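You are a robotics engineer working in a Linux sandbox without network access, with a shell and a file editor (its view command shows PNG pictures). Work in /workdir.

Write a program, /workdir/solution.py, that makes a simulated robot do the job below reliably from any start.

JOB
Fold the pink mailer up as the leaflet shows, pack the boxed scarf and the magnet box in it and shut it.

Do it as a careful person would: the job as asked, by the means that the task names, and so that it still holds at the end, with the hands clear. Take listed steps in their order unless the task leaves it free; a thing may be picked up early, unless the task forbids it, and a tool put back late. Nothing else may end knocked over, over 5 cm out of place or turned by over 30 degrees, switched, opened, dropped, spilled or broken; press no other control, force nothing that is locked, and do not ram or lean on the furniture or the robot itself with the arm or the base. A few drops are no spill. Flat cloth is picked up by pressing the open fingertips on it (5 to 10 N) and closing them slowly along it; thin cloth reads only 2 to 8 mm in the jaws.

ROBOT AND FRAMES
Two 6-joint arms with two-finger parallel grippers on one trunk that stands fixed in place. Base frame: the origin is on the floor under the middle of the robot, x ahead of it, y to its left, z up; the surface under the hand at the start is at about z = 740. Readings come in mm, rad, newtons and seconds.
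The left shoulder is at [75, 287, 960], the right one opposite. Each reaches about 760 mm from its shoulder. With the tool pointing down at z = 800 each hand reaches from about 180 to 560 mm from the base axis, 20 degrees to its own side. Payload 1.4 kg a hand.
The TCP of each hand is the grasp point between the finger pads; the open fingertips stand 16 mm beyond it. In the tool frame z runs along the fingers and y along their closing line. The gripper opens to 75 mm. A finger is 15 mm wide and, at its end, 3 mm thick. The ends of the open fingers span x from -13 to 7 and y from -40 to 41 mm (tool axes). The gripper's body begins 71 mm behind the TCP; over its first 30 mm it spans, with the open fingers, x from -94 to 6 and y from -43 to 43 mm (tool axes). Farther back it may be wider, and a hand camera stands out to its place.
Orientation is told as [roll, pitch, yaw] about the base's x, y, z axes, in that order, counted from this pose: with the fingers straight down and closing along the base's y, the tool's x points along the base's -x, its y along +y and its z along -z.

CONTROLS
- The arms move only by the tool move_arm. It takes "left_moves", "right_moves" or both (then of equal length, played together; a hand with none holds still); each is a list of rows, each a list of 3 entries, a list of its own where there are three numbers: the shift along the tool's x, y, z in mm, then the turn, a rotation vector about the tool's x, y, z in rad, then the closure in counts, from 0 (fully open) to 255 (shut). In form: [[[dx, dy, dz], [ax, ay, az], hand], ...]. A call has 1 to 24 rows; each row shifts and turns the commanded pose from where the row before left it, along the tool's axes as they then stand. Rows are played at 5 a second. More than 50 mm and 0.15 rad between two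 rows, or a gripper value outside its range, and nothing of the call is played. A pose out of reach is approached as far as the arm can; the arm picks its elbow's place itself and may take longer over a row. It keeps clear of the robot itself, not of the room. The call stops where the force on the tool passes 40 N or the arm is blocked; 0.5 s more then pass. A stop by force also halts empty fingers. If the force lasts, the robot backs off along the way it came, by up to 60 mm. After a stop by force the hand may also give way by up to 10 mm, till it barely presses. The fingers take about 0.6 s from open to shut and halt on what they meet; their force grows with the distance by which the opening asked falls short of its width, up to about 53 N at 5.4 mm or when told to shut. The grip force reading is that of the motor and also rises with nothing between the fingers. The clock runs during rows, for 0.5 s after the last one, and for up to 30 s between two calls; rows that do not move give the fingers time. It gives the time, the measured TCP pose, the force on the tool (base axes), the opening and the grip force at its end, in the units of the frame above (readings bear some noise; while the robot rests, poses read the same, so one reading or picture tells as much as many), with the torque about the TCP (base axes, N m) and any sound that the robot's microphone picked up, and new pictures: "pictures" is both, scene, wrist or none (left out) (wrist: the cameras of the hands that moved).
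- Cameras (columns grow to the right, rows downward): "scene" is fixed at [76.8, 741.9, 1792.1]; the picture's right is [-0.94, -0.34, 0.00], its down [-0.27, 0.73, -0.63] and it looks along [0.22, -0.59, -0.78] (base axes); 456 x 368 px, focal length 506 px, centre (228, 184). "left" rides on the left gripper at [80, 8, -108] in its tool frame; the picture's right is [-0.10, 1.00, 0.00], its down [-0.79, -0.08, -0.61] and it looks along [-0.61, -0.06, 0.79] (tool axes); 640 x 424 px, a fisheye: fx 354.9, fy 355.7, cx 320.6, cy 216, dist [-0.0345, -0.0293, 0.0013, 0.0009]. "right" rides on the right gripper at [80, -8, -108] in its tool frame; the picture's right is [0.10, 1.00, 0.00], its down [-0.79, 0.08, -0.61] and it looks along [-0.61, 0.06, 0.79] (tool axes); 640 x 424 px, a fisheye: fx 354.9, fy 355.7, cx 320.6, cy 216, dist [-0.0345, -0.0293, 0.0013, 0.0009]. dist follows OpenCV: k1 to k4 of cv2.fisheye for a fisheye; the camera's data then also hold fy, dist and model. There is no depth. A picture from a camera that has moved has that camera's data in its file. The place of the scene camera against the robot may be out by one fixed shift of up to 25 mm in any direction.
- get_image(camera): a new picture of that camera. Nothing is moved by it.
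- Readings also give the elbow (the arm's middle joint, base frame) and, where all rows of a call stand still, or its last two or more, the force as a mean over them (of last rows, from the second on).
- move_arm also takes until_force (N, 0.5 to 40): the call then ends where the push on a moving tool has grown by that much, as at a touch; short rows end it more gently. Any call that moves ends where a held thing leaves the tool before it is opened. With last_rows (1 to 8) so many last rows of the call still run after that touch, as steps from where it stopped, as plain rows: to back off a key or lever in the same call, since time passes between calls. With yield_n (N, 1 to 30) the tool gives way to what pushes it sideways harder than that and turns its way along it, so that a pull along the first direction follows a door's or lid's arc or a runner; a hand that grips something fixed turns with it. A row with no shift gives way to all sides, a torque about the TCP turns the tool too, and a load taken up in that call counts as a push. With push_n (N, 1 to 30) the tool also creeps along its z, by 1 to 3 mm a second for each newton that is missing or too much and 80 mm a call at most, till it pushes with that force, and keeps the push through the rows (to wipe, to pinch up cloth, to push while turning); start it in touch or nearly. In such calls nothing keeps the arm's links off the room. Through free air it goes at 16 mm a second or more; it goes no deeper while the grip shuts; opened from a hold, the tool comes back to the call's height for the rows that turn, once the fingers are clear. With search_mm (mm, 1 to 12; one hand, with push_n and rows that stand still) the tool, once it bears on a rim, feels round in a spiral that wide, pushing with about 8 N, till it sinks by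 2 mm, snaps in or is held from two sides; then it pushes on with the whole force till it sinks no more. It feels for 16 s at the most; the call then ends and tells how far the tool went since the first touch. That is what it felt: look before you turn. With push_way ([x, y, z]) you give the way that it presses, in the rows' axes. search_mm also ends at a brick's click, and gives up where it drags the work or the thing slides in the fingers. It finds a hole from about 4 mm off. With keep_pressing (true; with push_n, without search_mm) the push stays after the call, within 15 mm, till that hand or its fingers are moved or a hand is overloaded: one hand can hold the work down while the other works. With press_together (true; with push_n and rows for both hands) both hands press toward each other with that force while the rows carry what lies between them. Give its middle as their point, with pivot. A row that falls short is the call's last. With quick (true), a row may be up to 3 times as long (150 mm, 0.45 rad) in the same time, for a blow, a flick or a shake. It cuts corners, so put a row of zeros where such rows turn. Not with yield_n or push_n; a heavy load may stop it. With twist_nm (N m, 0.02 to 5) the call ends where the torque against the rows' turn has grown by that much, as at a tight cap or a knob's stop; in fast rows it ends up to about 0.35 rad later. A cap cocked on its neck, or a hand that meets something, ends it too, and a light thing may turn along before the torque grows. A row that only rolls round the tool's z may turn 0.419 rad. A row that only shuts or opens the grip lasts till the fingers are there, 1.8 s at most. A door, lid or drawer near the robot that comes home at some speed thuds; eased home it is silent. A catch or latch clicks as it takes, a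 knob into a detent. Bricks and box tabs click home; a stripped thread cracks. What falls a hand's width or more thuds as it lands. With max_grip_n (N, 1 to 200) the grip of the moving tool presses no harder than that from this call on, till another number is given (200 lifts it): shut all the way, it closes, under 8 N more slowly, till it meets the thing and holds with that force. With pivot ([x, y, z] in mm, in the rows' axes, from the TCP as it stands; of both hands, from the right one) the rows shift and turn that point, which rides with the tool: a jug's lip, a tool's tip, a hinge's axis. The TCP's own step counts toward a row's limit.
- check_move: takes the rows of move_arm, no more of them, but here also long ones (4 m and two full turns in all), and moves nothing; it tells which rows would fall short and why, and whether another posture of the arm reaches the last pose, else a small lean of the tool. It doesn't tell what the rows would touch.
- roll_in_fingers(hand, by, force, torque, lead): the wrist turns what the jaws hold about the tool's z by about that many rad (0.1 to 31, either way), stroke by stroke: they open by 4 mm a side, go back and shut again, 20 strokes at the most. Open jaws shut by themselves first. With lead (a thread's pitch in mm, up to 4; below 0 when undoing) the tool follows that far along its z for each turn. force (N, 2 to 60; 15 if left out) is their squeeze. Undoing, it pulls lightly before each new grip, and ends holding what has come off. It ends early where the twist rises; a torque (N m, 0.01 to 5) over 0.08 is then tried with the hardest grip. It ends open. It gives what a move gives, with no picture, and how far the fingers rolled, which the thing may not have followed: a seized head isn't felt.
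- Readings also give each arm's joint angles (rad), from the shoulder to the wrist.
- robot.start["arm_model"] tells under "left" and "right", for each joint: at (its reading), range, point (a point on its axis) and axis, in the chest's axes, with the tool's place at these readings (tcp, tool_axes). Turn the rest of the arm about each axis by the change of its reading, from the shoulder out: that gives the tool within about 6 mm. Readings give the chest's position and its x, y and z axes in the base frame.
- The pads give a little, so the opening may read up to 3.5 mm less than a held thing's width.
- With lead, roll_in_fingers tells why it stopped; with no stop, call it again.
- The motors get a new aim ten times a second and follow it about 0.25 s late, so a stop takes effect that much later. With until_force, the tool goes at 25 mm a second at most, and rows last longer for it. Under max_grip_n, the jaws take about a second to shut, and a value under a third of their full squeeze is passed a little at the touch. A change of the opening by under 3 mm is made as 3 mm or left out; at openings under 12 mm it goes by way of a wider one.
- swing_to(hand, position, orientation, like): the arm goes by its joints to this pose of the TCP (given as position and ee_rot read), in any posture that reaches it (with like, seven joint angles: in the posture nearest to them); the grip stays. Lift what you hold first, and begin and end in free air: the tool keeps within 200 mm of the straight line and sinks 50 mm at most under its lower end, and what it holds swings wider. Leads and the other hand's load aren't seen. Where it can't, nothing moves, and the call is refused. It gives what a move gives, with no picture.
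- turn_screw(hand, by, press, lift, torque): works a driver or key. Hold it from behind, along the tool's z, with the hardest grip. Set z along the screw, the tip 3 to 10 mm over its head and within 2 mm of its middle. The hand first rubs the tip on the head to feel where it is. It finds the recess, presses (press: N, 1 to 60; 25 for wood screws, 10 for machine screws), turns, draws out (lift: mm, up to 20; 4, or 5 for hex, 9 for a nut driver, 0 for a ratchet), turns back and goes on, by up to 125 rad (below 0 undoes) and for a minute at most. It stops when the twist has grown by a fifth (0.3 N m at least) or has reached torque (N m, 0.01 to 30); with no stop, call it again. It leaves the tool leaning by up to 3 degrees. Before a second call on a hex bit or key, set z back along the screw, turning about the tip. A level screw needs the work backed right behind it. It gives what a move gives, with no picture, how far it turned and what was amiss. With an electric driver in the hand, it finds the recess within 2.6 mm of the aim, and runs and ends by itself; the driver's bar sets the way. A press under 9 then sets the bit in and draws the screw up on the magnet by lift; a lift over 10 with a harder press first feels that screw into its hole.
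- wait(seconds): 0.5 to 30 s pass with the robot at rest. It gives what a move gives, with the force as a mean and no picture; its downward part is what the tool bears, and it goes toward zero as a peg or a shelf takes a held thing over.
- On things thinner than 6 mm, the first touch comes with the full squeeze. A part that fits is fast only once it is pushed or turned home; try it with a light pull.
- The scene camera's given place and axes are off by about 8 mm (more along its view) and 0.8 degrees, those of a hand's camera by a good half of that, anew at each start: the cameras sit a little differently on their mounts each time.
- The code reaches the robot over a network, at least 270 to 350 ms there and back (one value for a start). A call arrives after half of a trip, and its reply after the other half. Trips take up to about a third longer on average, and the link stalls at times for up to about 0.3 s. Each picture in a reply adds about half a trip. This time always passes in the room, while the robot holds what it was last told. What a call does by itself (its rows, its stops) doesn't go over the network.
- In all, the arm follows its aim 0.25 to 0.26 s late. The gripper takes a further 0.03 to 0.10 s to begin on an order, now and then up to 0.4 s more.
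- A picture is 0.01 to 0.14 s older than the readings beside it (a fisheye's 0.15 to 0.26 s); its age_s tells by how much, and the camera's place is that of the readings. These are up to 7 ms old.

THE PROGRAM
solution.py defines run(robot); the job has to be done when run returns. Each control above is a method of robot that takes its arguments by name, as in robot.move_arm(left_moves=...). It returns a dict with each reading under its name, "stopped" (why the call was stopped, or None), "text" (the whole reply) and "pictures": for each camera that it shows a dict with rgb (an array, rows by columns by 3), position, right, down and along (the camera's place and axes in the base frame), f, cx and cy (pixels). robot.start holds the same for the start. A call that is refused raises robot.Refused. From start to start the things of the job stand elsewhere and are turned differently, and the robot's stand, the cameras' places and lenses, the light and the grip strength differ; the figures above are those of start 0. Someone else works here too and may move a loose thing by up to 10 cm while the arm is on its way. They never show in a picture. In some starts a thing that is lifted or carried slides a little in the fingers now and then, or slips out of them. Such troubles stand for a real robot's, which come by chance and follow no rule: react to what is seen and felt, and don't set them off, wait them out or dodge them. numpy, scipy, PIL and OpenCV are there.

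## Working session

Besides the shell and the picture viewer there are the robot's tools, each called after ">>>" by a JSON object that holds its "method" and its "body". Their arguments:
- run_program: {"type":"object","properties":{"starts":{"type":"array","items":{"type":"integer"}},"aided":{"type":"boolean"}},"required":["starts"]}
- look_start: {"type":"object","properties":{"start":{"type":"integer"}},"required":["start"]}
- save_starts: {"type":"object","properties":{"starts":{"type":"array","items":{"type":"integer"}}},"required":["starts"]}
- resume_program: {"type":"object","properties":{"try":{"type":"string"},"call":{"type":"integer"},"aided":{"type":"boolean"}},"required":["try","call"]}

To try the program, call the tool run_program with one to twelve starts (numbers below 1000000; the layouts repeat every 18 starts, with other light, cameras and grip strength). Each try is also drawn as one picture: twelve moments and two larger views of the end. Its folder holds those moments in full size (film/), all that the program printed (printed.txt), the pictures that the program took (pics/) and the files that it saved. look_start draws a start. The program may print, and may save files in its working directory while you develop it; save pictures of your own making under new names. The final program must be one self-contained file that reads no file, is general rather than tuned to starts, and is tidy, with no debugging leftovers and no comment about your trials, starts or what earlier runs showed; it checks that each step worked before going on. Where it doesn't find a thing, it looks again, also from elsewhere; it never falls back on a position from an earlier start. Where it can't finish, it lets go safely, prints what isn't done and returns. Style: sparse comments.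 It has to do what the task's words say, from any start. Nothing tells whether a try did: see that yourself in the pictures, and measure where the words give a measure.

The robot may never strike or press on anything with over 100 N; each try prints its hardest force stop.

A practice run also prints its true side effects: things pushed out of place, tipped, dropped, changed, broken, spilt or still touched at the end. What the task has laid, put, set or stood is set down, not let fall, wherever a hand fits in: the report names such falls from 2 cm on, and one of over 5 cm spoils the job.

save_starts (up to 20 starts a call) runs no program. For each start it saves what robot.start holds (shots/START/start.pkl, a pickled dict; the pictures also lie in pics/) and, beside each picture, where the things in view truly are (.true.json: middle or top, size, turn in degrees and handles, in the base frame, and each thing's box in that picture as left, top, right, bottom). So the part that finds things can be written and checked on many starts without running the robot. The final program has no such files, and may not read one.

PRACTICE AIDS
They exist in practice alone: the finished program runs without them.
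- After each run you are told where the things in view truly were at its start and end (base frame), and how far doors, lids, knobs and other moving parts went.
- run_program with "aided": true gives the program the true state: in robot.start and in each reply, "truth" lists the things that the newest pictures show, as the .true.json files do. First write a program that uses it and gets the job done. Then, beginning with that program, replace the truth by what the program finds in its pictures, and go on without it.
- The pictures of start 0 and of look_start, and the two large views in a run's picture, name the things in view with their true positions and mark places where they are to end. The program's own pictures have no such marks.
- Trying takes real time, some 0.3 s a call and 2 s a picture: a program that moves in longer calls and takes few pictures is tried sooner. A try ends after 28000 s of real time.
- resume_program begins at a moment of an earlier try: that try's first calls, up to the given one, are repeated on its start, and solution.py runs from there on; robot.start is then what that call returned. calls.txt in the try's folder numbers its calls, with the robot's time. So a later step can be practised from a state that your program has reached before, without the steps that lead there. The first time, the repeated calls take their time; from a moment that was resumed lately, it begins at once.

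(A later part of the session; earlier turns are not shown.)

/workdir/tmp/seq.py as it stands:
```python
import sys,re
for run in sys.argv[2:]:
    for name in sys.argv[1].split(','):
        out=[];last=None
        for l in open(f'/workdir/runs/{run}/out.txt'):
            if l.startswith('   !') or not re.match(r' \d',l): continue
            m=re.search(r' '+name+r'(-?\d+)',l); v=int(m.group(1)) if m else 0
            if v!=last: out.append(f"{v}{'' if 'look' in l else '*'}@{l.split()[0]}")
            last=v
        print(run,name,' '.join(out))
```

```bash
cd /workdir; for s in 2 5; do echo start $s; python tmp/seq.py front 019_start$s; done; cut -c1-190 runs/019_start1/out.txt | grep -v 'look' | tail -75
```

```text
start 2
019_start2 front 0@7 50*@38 92*@40 66*@42 47@45 149*@57 91*@59 81@62 100*@68 98*@70 81@73 150*@81 149*@82 97*@84 89@87 153*@95 97*@97 90@100 153*@108 98*@111 92@114 154*@122 149*@124 92@127
start 5
019_start5 front 0@7 33*@54 61*@56 53*@58 30@61 114*@72 141*@74 150*@76 153*@78 139*@80 103*@82 88@85 100*@91 90*@93 88@96 76*@104 75*@106 76@109 66*@117 72@122 78*@130 80*@132 90*@143 88@148 56*@156 55*@158 71@161 91*@169 92*@171 88@174 119*@182 96*@184 88@187
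=== s_survey call 24 t 35 
 39 r pried tip [91.4 79.7 41.6] o 75.0 F [0.5, -6.1, 1.2] bearR44 M [394.0, 20.0] 1 tilt 0
 51 r grip tip [ 92.5 101.4  18.1] o 2.3 F [-2.7, 0.1, 2.6] bearR42 M [397.0, 20.0] 1 tilt 0
 53 r turn 40 tip [ 77.6 102.9  35. ] o 2.5 F [9.7, 1.0, -6.1] bearR42 back34 M [399.0, 18.0] 2 tilt 0
 55 r turn 65 tip [ 61.9 108.2  38.1] o 2.5 F [6.5, 1.2, -7.5] bearR34 back62 M [399.0, 18.0] 2 tilt 0
 58 r turn 92 tip [ 64.6 111.2  44.2] o 2.0 F [-3.0, 1.3, -3.6] fearL3 back94 outerL3 topL2 bearL-2 wingR-7 M [402.0, 18.0] 3 tilt 4
 64 r turn 125 tip [ 18.9 100.   43.1] o 2.0 F [4.4, -0.5, -2.2] front2 fearL2 bearR-7 back121 bearL-4 wingR-12 M [364.0, 23.0] 11 tilt 4
 66 r turn 145 tip [  2.4 101.5  36.1] o 2.0 F [3.7, 0.6, -2.2] front3 fearL2 bearR-26 back139 bearL-4 wingR-30 M [380.0, 34.0] -6 tilt 3
 68 r turn 155 tip [-5.3 92.7 39.5] o 2.2 F [-1.2, -2.0, 8.6] front3 bearR-29 back146 bearL-4 wingR-32 M [380.0, 41.0] -7 tilt 6
 70 r turn 165 tip [-6.6 84.4 45.4] o 2.5 F [-2.8, -4.4, 15.5] front3 outerR2 bearR-27 back149 bearL-29 wingR-28 M [385.0, 49.0] -7 tilt 12
 72 r turn 130 tip [ 28.8 109.5  40.1] o 2.0 F [-5.0, 0.4, 2.1] front3 bearR-24 back127 bearL-29 wingR-13 M [400.0, 27.0] -5 tilt 4
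 74 r turn 97 tip [ 55.1 108.6  46. ] o 2.0 F [1.7, 0.3, 1.7] front3 bearR-13 back95 bearL-29 wingR-13 M [409.0, 27.0] -2 tilt 3
=== s_back call 79 t 122 front3 bearR-6 back84 bearL-12 wingR-13
=== s_square call 81 t 127 front3 bearR-6 back84 bearL-12 wingR-13
   ! 83 the left forearm leant on something, up to 12 N
   ! 85 the left forearm leant on something, up to 8 N
 96 r pried tip [-72.2  75.   41.9] o 74.8 F [1.3, -2.3, -1.7] fearR57 bearR-6 back78 bearL-12 wingR-13 M [409.0, 27.0] -2 tilt 0
 108 r grip tip [-90.   96.6  13.2] o 2.3 F [-5.7, -0.9, 3.0] fearR43 bearR-6 back78 bearL-12 wingR-13 M [410.0, 27.0] -2 tilt 0
 110 r turn 60 tip [-62.7  99.1  39.1] o 2.8 F [-2.1, 0.6, -3.4] fearR32 front52 bearR-6 back78 outerL2 bearL-12 wingR-13 M [410.0, 26.0] -2 tilt 2
 112 r turn 96 tip [-42.8 103.   38.7] o 2.5 F [-3.7, -1.0, 0.2] fearR12 front91 bearR-6 back78 outerL2 bearL-12 wingR-13 M [411.0, 25.0] -1 tilt 2
 114 r turn 65 tip [-53.4 101.2  34.2] o 2.4 F [5.4, 2.2, -5.1] fearR28 front66 bearR-6 back78 bearL-12 wingR-13 M [411.0, 25.0] -1 tilt 0
=== s_front call 119 t 189 fearR27 front46 bearR-6 back78 bearL-12 wingR-13
 128 r turn 120 tip [-42.4 100.7  35.1] o 2.0 F [-6.2, -5.6, 7.4] fearR-19 front121 bearR-6 back78 bearL-12 wingR-13 M [412.0, 25.0] -2 tilt 0
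 130 r turn 145 tip [-31.5  99.2  28.7] o 2.2 F [-7.7, -7.2, 8.0] fearR-28 front145 fearL-22 bearR-6 back78 bearL-12 wingR-13 M [412.0, 26.0] -1 tilt 0
 132 r turn 155 tip [-27.5  98.8  26.9] o 2.8 F [-10.3, -7.3, 12.3] fearR-33 front150 fearL-41 bearR-6 back76 bearL-12 wingR-13 M [414.0, 26.0] -1 tilt 0
 134 r turn 165 tip [-26.7  97.7  29.2] o 4.6 F [-10.4, -7.6, 20.7] fearR-39 front152 fearL-49 bearR-5 back71 bearL-12 wingR-13 M [414.0, 26.0] 0 tilt 2
 136 r turn 130 tip [-36.6  97.5  32.8] o 2.0 F [3.8, -0.8, 3.9] fearR-20 front131 fearL-23 bearR-5 back72 bearL-12 wingR-13 M [417.0, 26.0] -4 tilt 0
 138 r turn 97 tip [-51.6  99.   38.4] o 2.0 F [3.9, 2.8, -1.7] fearR-8 front97 fearL-23 bearR-5 back72 bearL-12 wingR-13 M [417.0, 26.0] -4 tilt 0
=== s_fover call 143 t 230 fearR-3 front88 fearL-23 bearR-5 back72 bearL-12 wingR-13
 158 r swept tip [-31.1  55.7  14.8] o 0.0 F [-0.7, -1.8, 2.4] fearR145 front82 fearL-23 bearR-5 back72 bearL-12 wingR-15 M [417.0, 26.0] -4 tilt 0
 166 r swept tip [35.7 55.2 19.7] o 0.0 F [-2.6, -2.4, 4.6] fearR78 front81 fearL-23 bearR8 back76 bearL-12 wingR-15 M [417.0, 26.0] -4 tilt 0
=== s_ears1 call 171 t 288 fearR78 front81 fearL-23 bearR8 back76 bearL-12 wingR-15
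 186 l swept tip [-34.3  55.5  21.1] o 0.0 F [2.3, 0.0, 1.1] fearR78 front78 fearL152 bearR8 back76 bearL-12 wingR-15 M [418.0, 26.0] -4 tilt 0
 194 l swept tip [33.8 52.2 21.9] o 0.0 F [-4.6, 1.0, 5.3] fearR78 front77 fearL84 bearR8 back71 bearL154 wingR-15 M [418.0, 26.0] -4 tilt 0
=== s_ears2 call 199 t 346 fearR78 front77 fearL84 bearR8 back71 bearL83 wingR-15
 202 l nudged tip [-60.9  71.9  44.2] o 0.0 F [-5.9, 1.8, 1.0] fearR78 front92 fearL84 bearR8 back71 bearL83 wingR-15 M [419.0, 27.0] -4 tilt 0
 207 l nudged tip [ 51.9 113.1 121.5] o 0.0 F [11.3, 0.8, -0.9] fearR78 front88 fearL84 bearR8 back89 bearL83 wingL17 wingR-15 tuck-5 M [419.0, 27.0] -4 tilt 0
=== s_nudge call 211 t 376 fearR78 front88 fearL84 bearR8 back84 bearL82 wingL4 wingR-15 tuck-5
 219 l pried tip [  3.6 131.1  65. ] o 56.4 F [-0.5, 3.1, -2.7] fearR78 front88 fearL84 bearR8 back84 outerL8 topL19 innerL59 bearL82 wingL4 wingR-15 tuck-5 M [420.0, 27.0] -4 tilt 0
 227 l roll tip [-11.9 148.5  78.9] o 63.8 F [4.9, 1.8, -1.8] fearR78 front88 fearL84 bearR8 back84 outerL47 topL14 innerL47 bearL82 wingL4 wingR-15 tuck-5 M [420.0, 28.0] -4 tilt 0
 229 l roll tip [-13.5  80.5  75.3] o 63.8 F [-1.1, 1.0, 3.7] fearR78 front87 fearL89 bearR8 back83 outerL87 topL15 innerL50 bearL89 wingL4 wingR-15 tuck-5 M [420.0, 28.0] -4 tilt 0
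 231 l roll tip [-12.6  69.   53.9] o 61.0 F [-2.9, 1.9, 3.5] fearR78 front87 fearL90 bearR8 back83 outerL90 topL22 innerL76 bearL90 wingL4 wingR-15 tuck-5 M [420.0, 28.0] -4 tilt 0
 233 l roll tip [-9.  67.6 42.6] o 54.1 F [-5.9, 1.6, 2.0] fearR78 front87 fearL89 bearR8 back83 outerL89 topL21 innerL97 bearL89 wingL4 wingR-15 tuck-5 M [420.0, 28.0] -4 tilt 0
 235 l roll tip [-10.4  71.6  32. ] o 42.5 F [-4.6, 2.3, 2.9] fearR78 front87 fearL89 bearR8 back83 outerL87 topL18 innerL118 bearL89 wingL4 wingR-15 tuck-5 M [420.0, 28.0] -4 tilt 0
   ! 236 stopped in row 3 (left hand): the held thing left the tool; the commanded pose is now the measured one
 237 l roll tip [-9.3 80.8 25.9] o 19.3 F [-0.9, 0.3, 1.7] fearR78 front86 fearL90 bearR8 back83 outerL90 topL37 innerL127 bearL90 wingL4 wingR-15 tuck-5 M [420.0, 28.0] -4 tilt 0
 243 l pinch  tip [-8.4 83.9 21.1] o 8.5 F [-3.2, 2.2, 2.9] fearR78 front87 fearL90 bearR8 back83 outerL90 topL57 innerL122 bearL90 wingL4 wingR-15 tuck-5 M [420.0, 24.0] -4 tilt 4
 245 l press  tip [-7.9 83.7 21. ] o 8.4 F [-1.7, 0.8, 4.4] fearR78 front87 fearL90 bearR8 back83 outerL90 topL58 innerL121 bearL90 wingL4 wingR-15 tuck-5 M [421.0, 24.0] -4 tilt 4
 247 l press  tip [-7.1 83.5 20.3] o 8.5 F [0.7, -0.4, 7.7] fearR78 front87 fearL90 bearR8 back83 outerL90 topL60 innerL120 bearL90 wingL4 wingR-15 tuck-5 M [421.0, 24.0] -4 tilt 4
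 249 l press  tip [-6.6 83.5 19.4] o 8.5 F [-5.6, 3.3, 17.0] fearR78 front87 fearL90 bearR8 back83 outerL90 topL60 innerL119 bearL90 wingL4 wingR-15 tuck-5 M [422.0, 24.0] -4 tilt 3
 252 l open tip [-8.8 84.1 17.3] o 29.8 F [-0.4, 0.4, -4.2] fearR78 front87 fearL89 bearR8 back83 outerL89 topL47 innerL112 bearL89 wingL4 wingR-15 tuck-5 M [421.0, 35.0] -4 tilt 1
=== s_side1 call 256 t 444 fearR78 front83 fearL89 bearR8 back83 outerL89 topL44 innerL112 bearL89 wingL4 wingR-15 tuck-5
Traceback (most recent call last):
  File "solution.py", line 815, in hold_floor
    self.hold(arm, 4, 50, 8, 21, 90)
    ~~~~~~~~~^^^^^^^^^^^^^^^^^^^^^^^
  File "solution.py", line 672, in hold
    arm.settle(at(9), tries=1, near=2)
    ~~~~~~~~~~^^^^^^^^^^^^^^^^^^^^^^^^
  File "solution.py", line 503, in settle
    T = self.within_reach(T)
  File "solution.py", line 481, in within_reach
    raise Trouble(f'the {self.name} arm does not reach {tip.round()}')
<run_path>.Trouble: the left arm does not reach [ 4. 50.  9.]
```

```bash
cd /workdir; tail -22 runs/019_start1/out.txt | grep look | cut -c1-250; for s in 7 0; do python tmp/seq.py outerR,topR,innerR,back,front,fearR,bearR,bearL 019_start$s; done; cut -c1-170 runs/019_start13/out.txt | head -40
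```

```text
 254 l look 15/175 tip [ -2.5  73.6 107.5] moved [  8.5 -30.3   0. ] fearR78 front83 fearL89 bearR8 back83 outerL89 topL44 innerL112 bearL89 wingL4 wingR-15 tuck-5 M [402.0, 61.0] -14 tilt 26
 258 l look 14/118 tip [-11.9  88.4  34.8] moved [-10.1  38.8   0. ] fearR78 front82 outerR-9 fearL90 bearR8 back82 outerL90 topL63 innerL117 bearL90 wingL4 wingR-15 M [330.0, 120.0] 255 tilt 18
019_start7 outerR 0@7 3*@42 0*@48 2*@125 0*@129 43*@240 80*@242 87*@244 90*@246 89*@265 88@267 90@271
019_start7 topR 0@7 18*@232 6@234 16*@240 17*@242 21*@244 19*@248 39*@250 55*@256 58*@258 59*@260 60*@262 45*@265 42@267 59@271
019_start7 innerR 0@7 60*@232 28@234 49*@240 52*@242 72*@244 90*@246 110*@248 124*@250 122*@258 121*@260 120*@262 108*@265 105@267 121@271
019_start7 back 0@7 30*@37 60*@39 92*@42 120*@48 141*@50 146*@52 149*@54 127*@56 93*@58 85@61 77@99 75*@144 70*@146 65*@148 66*@150 74*@180 71*@207 93*@220 85@222 84*@232 82*@240 79*@242 80*@258
019_start7 front 0@7 6*@52 11*@54 2*@56 0@61 51*@125 91*@127 66*@129 47@132 119*@142 145*@144 151*@146 153*@148 130*@150 97*@152 88@155 80*@172 79@175 77*@199 92*@215 88*@220 83@267 82@271
019_start7 fearR 0@7 3*@42 2*@48 0*@52 -22*@144 -44*@146 -52*@148 -24*@150 157*@199 87@202 88*@242 89*@244 90*@246 89*@265 90@271
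019_start7 bearR 0@7 -12@66 -11*@148 145*@207 76@210 78*@240 87*@242 89*@244 90*@246 89*@265 90@271
019_start7 bearL 0@7 53*@24 24@26 42*@35 43*@37 35*@39 0*@42 -19*@48 -27*@50 -29*@52 -28*@54 -21*@56 -18*@58 -5@61 -4*@148 4*@180
019_start0 outerR 0@7 2*@38 3*@41 2*@47 0@60 2*@124 3*@126 0*@128 4*@233 0@235 43*@241 80*@243 85*@245 87*@247 90*@249 89*@266 90@272
019_start0 topR 0@7 2*@41 0*@47 21*@233 8@235 17*@241 21*@243 23*@245 22*@247 20*@249 43*@251 58*@257 59*@259 60*@263 48*@266 44@268 59@272
019_start0 innerR 0@7 58*@233 27@235 47*@241 57*@243 91*@245 112*@247 129*@249 124*@251 122*@257 121*@259 120*@261 109*@266 108@268 121@272
019_start0 back 0@7 26*@36 58*@38 93*@41 121*@47 141*@49 147*@51 149*@53 127*@55 92*@57 85@60 68@99 63@105 64*@122 66*@124 64*@148 66*@150 74*@180 73@183 68*@208 69*@216 89*@221 85@223 81@268
019_start0 front 0@7 6*@51 11*@53 2*@55 0@60 49*@124 92*@126 67*@128 47@131 118*@142 143*@144 150*@146 152*@148 130*@150 99*@152 87@155 78*@172 81*@200 80@203 93*@216 88*@221 84*@241 81*@243 80@272
019_start0 fearR 0@7 3*@41 0*@47 -17*@144 -38*@146 -48*@148 -23*@150 -22*@152 138*@200 76@203 79*@241 87*@243 88*@245 89*@247 90*@249 89*@266 90@272
019_start0 bearR 0@7 -2*@41 0*@47 -13@65 -11@99 -9@105 -7*@124 -9*@128 160*@208 86@211 88*@243 89*@245 90*@249 89*@266 90@272
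019_start0 bearL 0@7 46*@23 19@25 42*@34 43*@36 36*@38 2*@41 -20*@47 -28*@49 -29*@51 -28*@53 -21*@55 -18*@57 -7@60 8*@180 10@183 11@272
 7 l look 284/310 tip [-28.9 119.5 101.4] moved [ 0.9  8.1 -8. ]  M [481.0, 20.0] 0 tilt 0
 8 r look 302/330 tip [-28.4 112.9 110. ] moved [ 0.5 -0.7 -0.7]  M [481.0, 20.0] 0 tilt 0
 10 l look 262/312 tip [ 64.2 184.5  24.8] moved [ 0.6 -4.   6.8]  M [481.0, 20.0] 0 tilt 0
 13 r look 272/314 tip [ 62.3 189.7  19.6] moved [-0.5 -2.8  0.7]  M [481.0, 20.0] 0 tilt 0
 23 l look 29/304 tip [158.2 205.6  71.2] moved [92.7 -4.7  2.4]  M [399.0, 17.0] 4 tilt 0
 24 r look 37/342 tip [116.1 210.8  67.9] moved [-6.9 -2.3 -1.8]  M [399.0, 17.0] 4 tilt 0
=== s_survey call 25 t 37 
 28 l look 34/194 tip [-13.2  49.5   8.9] moved [ -5.7   6.7 -11. ]  M [399.0, 17.0] 4 tilt 0
 33 r look 36/230 tip [ 76.7 101.3  21. ] moved [-11.1  -5.2  -1.4]  M [405.0, 14.0] 3 tilt 0
 39 r pried tip [92.7 65.8 43.8] o 74.9 F [0.0, -1.2, -2.0]  M [406.0, 13.0] 3 tilt 0
 41 r look 29/222 tip [ 82.5 116.2  45.8] moved [-5.4  0.5  0.3]  M [406.0, 13.0] 3 tilt 0
 43 r look 32/212 tip [ 87.4 108.   27.5] moved [-0.5  0.3  1.3]  M [406.0, 13.0] 3 tilt 0
 49 r pried tip [90.6 60.1 45.3] o 74.9 F [1.4, 0.4, -3.4]  M [407.0, 13.0] 3 tilt 0
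 51 r look 28/224 tip [ 81.8 116.9  45.2] moved [-5.8  0.7 -0.4]  M [407.0, 13.0] 3 tilt 0
 53 r look 40/224 tip [ 79.6 109.9  26.2] moved [-7.6  0.7 -0.4]  M [408.0, 13.0] 3 tilt 0
 59 r pried tip [92.6 54.3 43.1] o 74.9 F [-0.6, -0.9, -2.5]  M [409.0, 13.0] 4 tilt 0
 61 r look 48/221 tip [ 76.3 119.7  46.4] moved [-12.4   2.8  -2. ]  M [409.0, 13.0] 4 tilt 0
Traceback (most recent call last):
  File "solution.py", line 1017, in body
    f(j); j.mark(f.__name__)
    ~^^^
  File "solution.py", line 985, in s_back
    def s_back(j): j.back_wall()
                   ~~~~~~~~~~~^^
  File "solution.py", line 772, in back_wall
    self.pry_ear(arm, 1)
    ~~~~~~~~~~~~^^^^^^^^
  File "solution.py", line 709, in pry_ear
    raise Trouble('an ear would not lift off the table')
<run_path>.Trouble: an ear would not lift off the table
```

View /workdir/runs/019_start1/film.png

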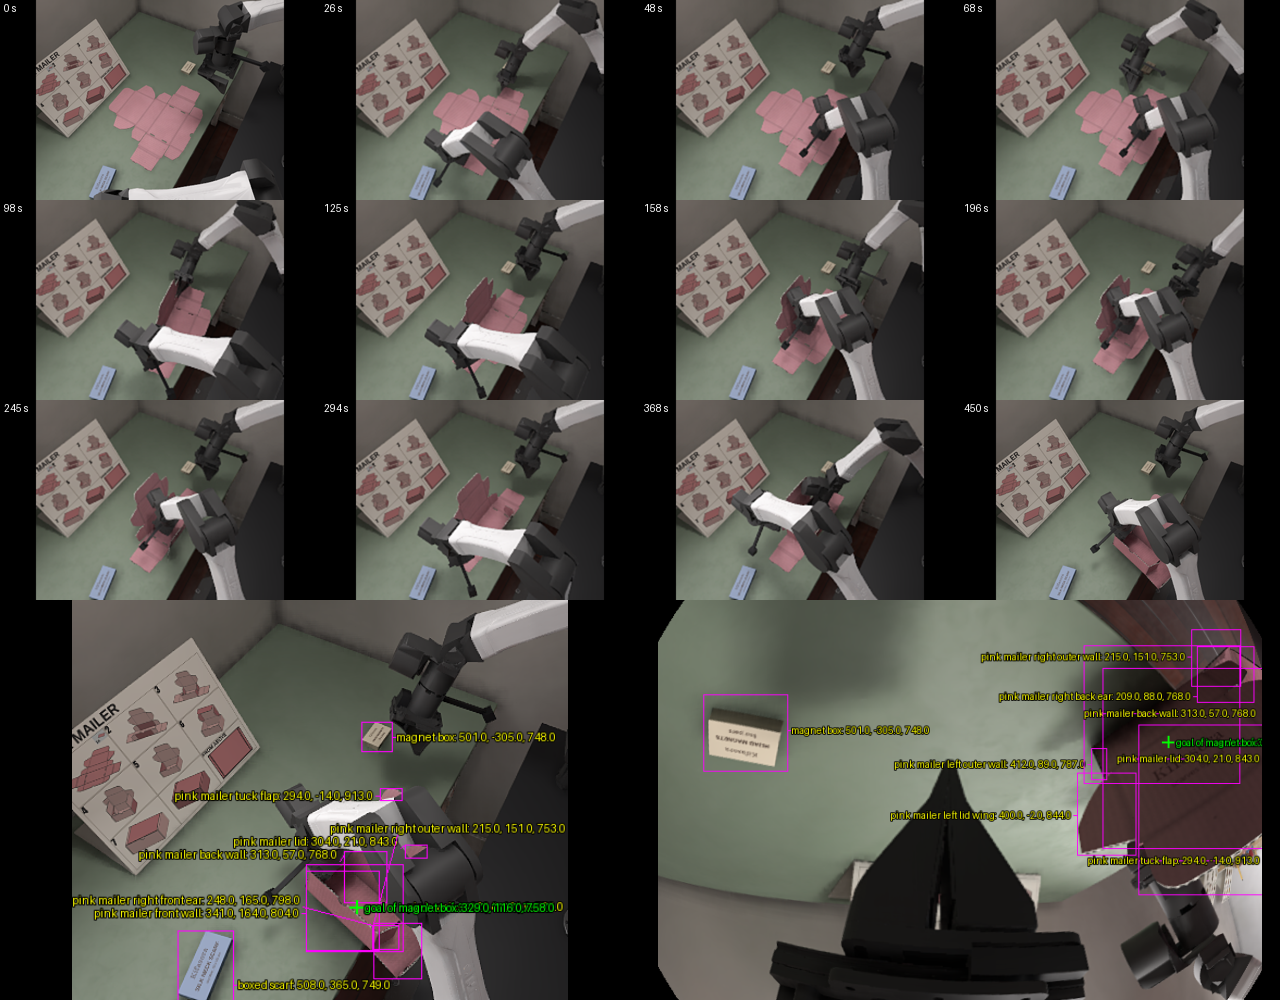

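```bash
cd /workdir; for s in 1 7 0 9; do echo == $s; sed -n '/=== s_fover/,/=== s_ears2/p' runs/019_start$s/out.txt | cut -c1-200; done; cat dev/off.py
```

```text
== 1
=== s_fover call 143 t 230 fearR-3 front88 fearL-23 bearR-5 back72 bearL-12 wingR-13
 149 l look 89/102 tip [ 2.8 50.5 23.2] moved [-0.9  1.1 -1.3] fearR-3 front88 fearL-23 bearR-5 back72 bearL-12 wingR-15 M [416.0, 26.0] -4 tilt 0
 155 r look 86/122 tip [-83.8 155.2  21.6] moved [1.2 0.7 0.3] fearR-3 front88 fearL-23 bearR-5 back72 bearL-12 wingR-15 M [417.0, 26.0] -4 tilt 0
 158 r swept tip [-31.1  55.7  14.8] o 0.0 F [-0.7, -1.8, 2.4] fearR145 front82 fearL-23 bearR-5 back72 bearL-12 wingR-15 M [417.0, 26.0] -4 tilt 0
 161 r look 132/148 tip [ -8.7 164.1  84.5] moved [-2.3 -0.7 -4.9] fearR78 front81 fearL-23 bearR-5 back72 bearL-12 wingR-15 M [417.0, 26.0] -4 tilt 0
 163 r look 80/98 tip [ 94.7 153.9  15.9] moved [3.1 0.8 3.3] fearR78 front81 fearL-23 bearR-5 back72 bearL-12 wingR-15 M [417.0, 26.0] -4 tilt 0
 166 r swept tip [35.7 55.2 19.7] o 0.0 F [-2.6, -2.4, 4.6] fearR78 front81 fearL-23 bearR8 back76 bearL-12 wingR-15 M [417.0, 26.0] -4 tilt 0
 169 r look 138/158 tip [ 18.7 166.2  89.8] moved [-2.9 -1.6 -0.9] fearR78 front81 fearL-23 bearR8 back76 bearL-12 wingR-15 M [417.0, 26.0] -4 tilt 0
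=== s_ears1 call 171 t 288 fearR78 front81 fearL-23 bearR8 back76 bearL-12 wingR-15
 176 r look 42/56 tip [ 7.1 51.5 18.9] moved [2.  0.9 0.6] fearR78 front81 fearL-23 bearR8 back76 bearL-12 wingR-15 M [418.0, 26.0] -4 tilt 0
 182 l look 90/108 tip [-96.9 146.7  23.4] moved [-1.4  3.2  0.8] fearR78 front81 fearL-23 bearR8 back76 bearL-12 wingR-15 M [418.0, 26.0] -4 tilt 0
 186 l swept tip [-34.3  55.5  21.1] o 0.0 F [2.3, 0.0, 1.1] fearR78 front78 fearL152 bearR8 back76 bearL-12 wingR-15 M [418.0, 26.0] -4 tilt 0
 189 l look 138/168 tip [-14.  164.7  92.3] moved [-1.7 -0.9 -1.4] fearR78 front77 fearL84 bearR8 back76 bearL-12 wingR-15 M [418.0, 26.0] -4 tilt 0
 191 l look 93/113 tip [ 86.2 151.1  19.5] moved [-5.4  0.  -2.5] fearR78 front77 fearL84 bearR8 back76 bearL-12 wingR-15 M [418.0, 26.0] -4 tilt 0
 194 l swept tip [33.8 52.2 21.9] o 0.0 F [-4.6, 1.0, 5.3] fearR78 front77 fearL84 bearR8 back71 bearL154 wingR-15 M [418.0, 26.0] -4 tilt 0
 197 l look 156/182 tip [ 17.7 166.8  95.6] moved [3.6 0.  1.5] fearR78 front77 fearL84 bearR8 back71 bearL83 wingR-15 M [419.0, 26.0] -4 tilt 0
=== s_ears2 call 199 t 346 fearR78 front77 fearL84 bearR8 back71 bearL83 wingR-15
== 7
=== s_fover call 157 t 247 fearL-7 fearR-24 bearR-11 front88 bearL-4 back66
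 163 r look 148/154 tip [-5.1 48.8 23.9] moved [-6.9 -2.1  0.7] fearL-7 fearR-24 bearR-11 front88 bearL-4 back66 M [425.0, -136.0] 5 tilt 0
 169 l look 99/128 tip [-85.9 154.   25.5] moved [ 1.2 -0.2 -1. ] fearL-7 fearR-24 bearR-11 front88 bearL-4 back66 M [425.0, -136.0] 5 tilt 0
 172 l swept tip [-30.1  53.1  17.9] o 0.0 F [-4.8, 4.9, 2.5] fearL146 fearR-24 bearR-11 front80 bearL-4 back66 M [426.0, -136.0] 5 tilt 0
 175 l look 159/174 tip [-10.5 163.6  92.5] moved [-4.1 -1.  -1.1] fearL78 fearR-24 bearR-11 front79 bearL-4 back66 M [426.0, -136.0] 5 tilt 0
 177 l look 82/98 tip [ 94.1 155.6  15.3] moved [ 3.6 -0.4  4.4] fearL78 fearR-24 bearR-11 front79 bearL-4 back66 M [426.0, -136.0] 5 tilt 0
 180 l swept tip [37.7 54.3 19.5] o 0.0 F [-2.4, 3.4, 2.6] fearL78 fearR-24 bearR-11 front79 bearL4 back74 M [426.0, -136.0] 5 tilt 0
 183 l look 142/166 tip [ 17.7 162.5  90.3] moved [-3.7 -1.9 -2.5] fearL78 fearR-24 bearR-11 front79 bearL4 back74 M [426.0, -135.0] 5 tilt 0
=== s_ears1 call 185 t 305 fearL78 fearR-24 bearR-11 front79 bearL4 back74
 190 l look 111/132 tip [ 6.6 49.9 19.3] moved [ 2.7  1.8 -0.4] fearL78 fearR-24 bearR-11 front79 bearL4 back74 M [426.0, -135.0] 5 tilt 0
 195 r look 99/148 tip [-103.3  153.1   18.6] moved [-4.7  6.1 -0.9] fearL78 fearR-24 bearR-11 front79 bearL4 back74 M [427.0, -136.0] 5 tilt 0
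 199 r swept tip [-34.8  56.1  21. ] o 0.0 F [-1.6, -1.5, 1.6] fearL78 fearR157 bearR-11 front77 bearL4 back74 M [427.0, -136.0] 5 tilt 0
 202 r look 153/171 tip [-17.2 163.7  93.6] moved [-2.5 -5.6  0.6] fearL78 fearR87 bearR-11 front77 bearL4 back74 M [427.0, -136.0] 5 tilt 0
 204 r look 116/132 tip [ 82.7 145.8  17.6] moved [-5.5 -4.6 -3.7] fearL78 fearR87 bearR-11 front77 bearL4 back74 M [427.0, -136.0] 5 tilt 0
 207 r swept tip [34.  55.8 19.4] o 0.0 F [-0.4, -2.7, 1.8] fearL78 fearR87 bearR145 front77 bearL4 back71 M [427.0, -136.0] 5 tilt 0
 210 r look 181/200 tip [ 16.6 169.2  93.4] moved [3.6 3.5 0.5] fearL78 fearR87 bearR76 front77 bearL4 back71 M [427.0, -136.0] 5 tilt 0
=== s_ears2 call 212 t 361 fearL78 fearR87 bearR76 front77 bearL4 back71
== 0
=== s_fover call 157 t 252 fearR-22 fearL-4 front87 bearR-9 back66 bearL-7 tuck54
 163 r look 88/99 tip [10.6 50.2 28.2] moved [-2.2  0.4  3.8] fearR-22 fearL-4 front87 bearR-9 back66 bearL-7 tuck54 M [413.0, -68.0] 10 tilt 0
 169 l look 120/142 tip [-84.9 157.   22. ] moved [ 1.   5.3 -2.5] fearR-22 fearL-4 front87 bearR-9 back66 bearL-7 tuck54 M [413.0, -68.0] 10 tilt 0
 172 l swept tip [-31.4  51.8  18. ] o 0.0 F [-2.7, 2.5, 1.8] fearR-22 fearL148 front78 bearR-9 back66 bearL-7 tuck54 M [413.0, -68.0] 10 tilt 0
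 175 l look 146/180 tip [-12.5 165.7  93.3] moved [-5.2  1.1  0.2] fearR-22 fearL79 front78 bearR-9 back66 bearL-7 tuck54 M [413.0, -68.0] 10 tilt 0
 177 l look 98/118 tip [ 92.9 154.5  13.6] moved [2.5 0.7 2.1] fearR-22 fearL79 front78 bearR-9 back66 bearL-7 tuck54 M [413.0, -68.0] 10 tilt 0
 180 l swept tip [37.3 52.5 22.7] o 0.0 F [-3.7, 1.5, 4.0] fearR-22 fearL79 front78 bearR-9 back74 bearL8 tuck54 M [413.0, -68.0] 10 tilt 0
 183 l look 147/187 tip [ 18.8 162.6  92.1] moved [-2.  -1.6 -1.5] fearR-22 fearL79 front78 bearR-9 back73 bearL10 tuck54 M [413.0, -67.0] 10 tilt 0
=== s_ears1 call 185 t 310 fearR-22 fearL79 front78 bearR-9 back73 bearL10 tuck54
 190 l look 128/142 tip [ 4.2 47.  22.1] moved [1.4 0.9 0.4] fearR-22 fearL79 front78 bearR-9 back73 bearL10 tuck54 M [413.0, -67.0] 10 tilt 0
 196 r look 86/126 tip [-83.  148.4  18.8] moved [3.3 0.3 2.8] fearR-22 fearL79 front78 bearR-9 back73 bearL10 tuck54 M [414.0, -68.0] 10 tilt 0
 200 r swept tip [-24.4  56.8  19.7] o 0.0 F [2.6, -0.6, 0.5] fearR138 fearL79 front81 bearR-9 back73 bearL10 tuck54 M [416.0, -68.0] 11 tilt 0
 203 r look 140/163 tip [-13.  167.4  87.4] moved [-7.5 -0.7 -4.5] fearR76 fearL79 front80 bearR-9 back73 bearL10 tuck54 M [416.0, -68.0] 11 tilt 0
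 205 r look 88/98 tip [102.7 156.4  29.9] moved [3.7 3.7 3.2] fearR76 fearL79 front80 bearR-9 back73 bearL10 tuck54 M [416.0, -68.0] 11 tilt 0
 208 r swept tip [43.6 55.  22.8] o 0.0 F [-5.4, -2.2, 4.3] fearR76 fearL79 front80 bearR160 back68 bearL10 tuck54 M [416.0, -69.0] 11 tilt 0
 211 r look 150/201 tip [ 18.7 162.9  93.1] moved [-2.7 -4.4 -1.4] fearR76 fearL79 front80 bearR86 back68 bearL10 tuck54 M [416.0, -69.0] 11 tilt 0
=== s_ears2 call 213 t 368 fearR76 fearL79 front80 bearR86 back68 bearL10 tuck54
== 9
=== s_fover call 126 t 199 fearL-21 front87 bearL-8 bearR-6 back67 wingR-18 tuck8
 132 l look 148/159 tip [10.8 53.1 19.2] moved [-1.7  2.6 -2. ] fearL-21 front87 bearL-8 bearR-6 back67 wingR-18 tuck8 M [414.0, 74.0] -8 tilt 0
 138 r look 99/114 tip [-80.2 157.9  25.9] moved [2.2 2.5 0.7] fearL-21 front87 bearL-8 bearR-6 back67 wingR-18 tuck8 M [414.0, 74.0] -8 tilt 0
 141 r swept tip [-28.2  53.9  19.8] o 0.0 F [-1.9, -3.3, 3.0] fearL-21 fearR145 front81 bearL-8 bearR-6 back67 wingR-18 tuck8 M [414.0, 73.0] -8 tilt 0
 144 r look 144/163 tip [ -7.6 165.7  89. ] moved [-1.2  0.1 -4.1] fearL-21 fearR77 front81 bearL-8 bearR-6 back67 wingR-18 tuck8 M [414.0, 73.0] -8 tilt 0
 146 r look 102/122 tip [ 94.  153.9  16.6] moved [ 1.2 -0.9  1.8] fearL-21 fearR77 front81 bearL-8 bearR-6 back67 wingR-18 tuck8 M [414.0, 73.0] -8 tilt 0
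 149 r swept tip [39.5 53.7 21. ] o 0.0 F [-2.8, -2.2, 3.9] fearL-21 fearR77 front81 bearL-8 bearR7 back73 wingR-18 tuck8 M [414.0, 73.0] -8 tilt 0
 152 r look 135/166 tip [ 19.8 163.   93.5] moved [-1.7 -0.5 -0.4] fearL-21 fearR77 front81 bearL-8 bearR7 back73 wingR-18 tuck8 M [414.0, 73.0] -8 tilt 0
=== s_ears1 call 154 t 257 fearL-21 fearR77 front81 bearL-8 bearR7 back73 wingR-18 tuck8
 159 r look 102/122 tip [ 5.5 48.1 21.5] moved [-0.8  0.1 -0.3] fearL-21 fearR77 front81 bearL-8 bearR7 back73 wingR-18 tuck8 M [415.0, 73.0] -8 tilt 0
 165 l look 80/100 tip [-84.  142.2  20.5] moved [ 1.5 -5.2  2.6] fearL-21 fearR77 front81 bearL-8 bearR7 back73 wingR-18 tuck8 M [415.0, 73.0] -8 tilt 0
 169 l swept tip [-25.2  55.9  20.7] o 0.0 F [0.7, 1.5, 1.8] fearL37 fearR77 front78 bearL-8 bearR7 back73 wingR-18 tuck8 M [416.0, 74.0] -8 tilt 0
 172 l look 149/174 tip [ -7.9 167.   85.3] moved [-2.3 -1.3 -5. ] fearL28 fearR77 front78 bearL-8 bearR7 back73 wingR-18 tuck8 M [416.0, 74.0] -8 tilt 0
 174 l look 84/99 tip [103.1 157.5  27.9] moved [4.5 4.9 6. ] fearL28 fearR77 front78 bearL-8 bearR7 back73 wingR-18 tuck8 M [416.0, 74.0] -8 tilt 0
 177 l swept tip [45.  54.6 22.8] o 0.0 F [-4.7, 1.8, 4.8] fearL28 fearR77 front78 bearL157 bearR7 back68 wingR-18 tuck8 M [416.0, 74.0] -8 tilt 0
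 180 l look 166/194 tip [ 18.7 162.7  89.7] moved [-2.6 -5.1 -2.7] fearL28 fearR77 front78 bearL84 bearR7 back68 wingR-18 tuck8 M [416.0, 74.0] -8 tilt 0
=== s_ears2 call 182 t 313 fearL28 fearR77 front78 bearL84 bearR7 back68 wingR-18 tuck8
# offline: load the program's parts without the replica
for _f in ('kin','cam','model','eye','rig','job','dev'): exec(compile(open(f'/workdir/dev/{_f}.py').read(),_f,'exec'))
def shots(run): return pickle.load(open(f'/workdir/runs/{run}/shots.pkl','rb'))
def grid(ims,cols,out='/workdir/tmp/a.png'):
    ims=list(ims)
    while len(ims)%cols and len(ims)>cols: ims.append(ims[0]*0)
    cv2.imwrite(out,np.vstack([np.hstack(ims[i:i+cols]) for i in range(0,len(ims),cols)]))
def label(im,t): im=np.ascontiguousarray(im); cv2.putText(im,str(t),(4,16),0,.55,(0,255,255),2); return im
```

```bash
cd /workdir; python tmp/seq.py outerL,topL,innerL,outerR,topR,innerR 019_start9 018_start0 018_start7 018_start9 018_start13 | cut -c1-260; sed -n '/=== s_nudge/,$p' runs/019_start9/out.txt | sed 's/wing[LR]-*[0-9]* //g' | cut -c1-180 | head -24; ls runs | grep 01[0-7] | tr '\n' ' '
```

```text
019_start9 outerL 0@7 3*@42 0*@54 2*@95 0*@97 5*@202 0@204 7*@210 8*@212 0*@214 7*@226 0*@228 4*@235 7@237 2*@281
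019_start9 topL 0@7 2*@42 0*@48 57*@202 27@204 44*@210 97*@212 105*@214 107*@216 109*@218 112*@220 76*@226 83*@228 64*@235 63*@277
019_start9 innerL 0@7 14*@202 3@204 5*@210 12*@212 8*@214 6*@216 5*@218 0*@220 5*@226 6*@228 3*@235 4@237 3*@286
019_start9 outerR 0@7 2*@54 0*@56 4*@253 0@255 4*@261 0*@265 2*@277 3*@279 4*@281 0*@286
019_start9 topR 0@7 25*@253 9@255 19*@261 27*@263 25*@265 11*@267
019_start9 innerR 0@7 54*@253 24@255 43*@261 104*@263 128*@265 66*@267
018_start0 outerL 0@7 2*@58 0*@60
018_start0 topL 0@7
018_start0 innerL 0@7
018_start0 outerR 0@7 2*@46 3*@48 0@63 3*@108 2*@110 0*@112
018_start0 topR 0@7 2*@51 0*@56
018_start0 innerR 0@7
018_start7 outerL 0@7
018_start7 topL 0@7
018_start7 innerL 0@7
018_start7 outerR 0@7 2*@46 3*@51 0*@56 2*@109 3*@111 0*@113
018_start7 topR 0@7 2*@51 0*@56
018_start7 innerR 0@7
018_start9 outerL 0@7 2*@38 3*@41 0*@48 4*@50 0@53
018_start9 topL 0@7 2*@41 0*@46
018_start9 innerL 0@7
018_start9 outerR 0@7
018_start9 topR 0@7
018_start9 innerR 0@7
018_start13 outerL 0@7 3*@57 2*@62 0@69 2*@116 0*@118 7*@214 0@216 16*@222 8*@224 6*@226 0*@228 6@237
018_start13 topL 0@7 2*@57 0*@62 6*@204 56*@214 26@216 107*@222 137*@224 149*@226 155*@228 112*@230 116*@232 88@237
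018_start13 innerL 0@7 2*@204 16*@214 5@216 14*@222 12*@228 54*@230 32@237
018_start13 outerR 0@7 8*@265 0@267 85*@273 93*@275 88*@277 89*@279 90*@281 50@288
018_start13 topR 0@7 6*@255 57*@265 26@267 53*@273 56*@275 32*@277 34*@279 37*@281 38*@283 30@288
018_start13 innerR 0@7 16*@265 5@267 13*@273 37*@275 105*@277 115*@279 112*@281 66@288
=== s_nudge call 194 t 342 fearL30 fearR77 front87 bearL84 bearR7 back80 tuck51
 196 l look 102/138 tip [  7.1 198.7  21.1] moved [-2.3  3.3 -0.8] fearL30 fearR77 front87 bearL84 bearR7 back80 tuck51 M [420.0, 75.0] -9 tilt 0
 202 l pried tip [  6.7 136.1  65.4] o 56.1 F [1.4, 2.8, -3.0] fearL30 fearR77 outerL5 topL57 front87 innerL14 bearL84 bearR7 back80 tuck51 M [420.0, 75.0] -9 tilt 0
 204 l look 109/162 tip [  9.9 205.4  70.4] moved [-0.8 -1.  -1.6] fearL30 fearR77 topL27 front82 innerL3 bearL84 bearR7 back80 tuck51 M [420.0, 75.0] -9 tilt 0
 206 l look 79/166 tip [  1.  230.7  15.2] moved [ 5.6 -4.5  4.4] fearL30 fearR77 topL27 front82 innerL3 bearL84 bearR7 back80 tuck51 M [420.0, 76.0] -9 tilt 0
 210 l roll tip [-15.  151.4  75.7] o 64.6 F [5.6, 2.1, -1.5] fearL37 fearR77 outerL7 topL44 front69 innerL5 bearL84 bearR7 back80 tuck51 M [420.0, 76.0] -9 tilt 0
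 212 l roll tip [-15.   95.2  68.1] o 64.6 F [-1.7, 7.2, 7.6] fearL31 fearR77 outerL8 topL97 front75 innerL12 bearL84 bearR7 back80 tuck51 M [420.0, 76.0] -9 tilt 0
 214 l roll tip [-9.3 97.4 45.1] o 62.2 F [-0.3, 9.3, 12.5] fearL29 fearR77 topL105 front80 innerL8 bearL84 bearR7 back80 tuck51 M [420.0, 76.0] -9 tilt 0
 216 l roll tip [-7.6 99.4 37. ] o 54.4 F [-3.3, 10.5, 10.9] fearL31 fearR77 topL107 front79 innerL6 bearL84 bearR7 back80 tuck51 M [421.0, 76.0] -9 tilt 0
 218 l roll tip [ -5.7 105.5  29. ] o 43.2 F [-3.5, 10.0, 12.1] fearL32 fearR77 topL109 front78 innerL5 bearL83 bearR7 back80 tuck51 M [421.0, 76.0] -9 tilt 0
 220 l roll tip [ -6.  115.4  25.7] o 20.4 F [-3.5, 9.9, 11.5] fearL33 fearR77 topL112 front78 bearL83 bearR7 back80 tuck51 M [421.0, 75.0] -9 tilt 0
 226 l pinch  tip [-10.5  91.3  21.7] o 2.4 F [-4.7, 2.1, 2.4] fearL35 fearR77 outerL7 topL76 front78 innerL5 bearL83 bearR7 back78 tuck51 M [411.0, 30.0] -9 tilt 0
 228 l press  tip [-9.6 91.3 12.3] o 2.4 F [-9.0, 4.0, 18.4] fearL35 fearR77 topL83 front78 innerL6 bearL83 bearR7 back78 tuck51 M [412.0, 29.0] -9 tilt 0
 230 l press  tip [-9.6 91.2 12.1] o 2.4 F [-9.2, 3.0, 20.6] fearL35 fearR77 topL83 front78 innerL6 bearL83 bearR7 back78 tuck51 M [412.0, 29.0] -9 tilt 0
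 232 l press  tip [-9.3 90.9 12.1] o 2.0 F [-7.0, 2.2, 20.4] fearL35 fearR77 topL83 front78 innerL6 bearL83 bearR7 back78 tuck51 M [413.0, 29.0] -9 tilt 0
 235 l open tip [-10.2  91.5  11.5] o 30.3 F [4.8, -0.4, -3.6] fearL35 fearR77 outerL4 topL64 front78 innerL3 bearL83 bearR7 back78 tuck51 M [414.0, 24.0] -7 tilt 0
 237 l look 168/231 tip [ -6.1 171.3  99.6] moved [-2.6 63.6 -6.8] fearL35 fearR77 outerL7 topL64 front78 innerL4 bearL83 bearR7 back78 tuck51 M [415.0, 23.0] -8 tilt 0
=== s_side1 call 239 t 408 fearL35 fearR77 outerL7 topL64 front78 innerL4 bearL83 bearR7 back78 tuck51
 241 l look 106/131 tip [18.7 50.9 25.7] moved [3.9 0.4 4. ] fearL35 fearR77 outerL7 topL64 front78 innerL4 bearL83 bearR7 back76 tuck51 M [415.0, 23.0] -8 tilt 0
 247 r look 96/131 tip [  3.3 196.   26.2] moved [ 4.2 -0.8  3.2] fearL35 fearR77 outerL7 topL64 front78 innerL4 bearL83 bearR7 back72 tuck51 M [416.0, 22.0] -8 tilt 0
 253 r pried tip [  3.1 133.5  67.7] o 55.8 F [-4.6, -5.3, 1.3] fearL35 fearR77 outerL7 topL64 front78 outerR4 topR25 innerL4 innerR54 bearL83 bearR7 back72 tuck51 M [416.0, 22.0] 
 255 r look 114/158 tip [  0.1 205.7  68.8] moved [-0.4  0.4 -2.1] fearL35 fearR77 outerL7 topL64 front78 topR9 innerL4 innerR24 bearL83 bearR7 back72 tuck51 M [416.0, 22.0] -8 til
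 257 r look 112/195 tip [-13.1 233.5  15.6] moved [ 2.9 -1.1  2.1] fearL35 fearR77 outerL7 topL64 front78 topR9 innerL4 innerR24 bearL83 bearR7 back72 tuck51 M [416.0, 22.0] -8 til
 261 r roll tip [ -9.  149.8  76.9] o 63.9 F [-0.8, -1.6, -3.3] fearL35 fearR77 outerL7 topL64 front78 outerR4 topR19 innerL4 innerR43 bearL83 bearR8 back72 tuck51 M [416.0, 22.0] 
010_start1 010_start15 010_start17 010_start3 011_start1 011_start15 011_start3 012_start1 012_start15 012_start3 013_start1 013_start3 014_start13 014_start2 015_start2 016_start2 017_start2 017_start5 017_start7 017_start8 
```

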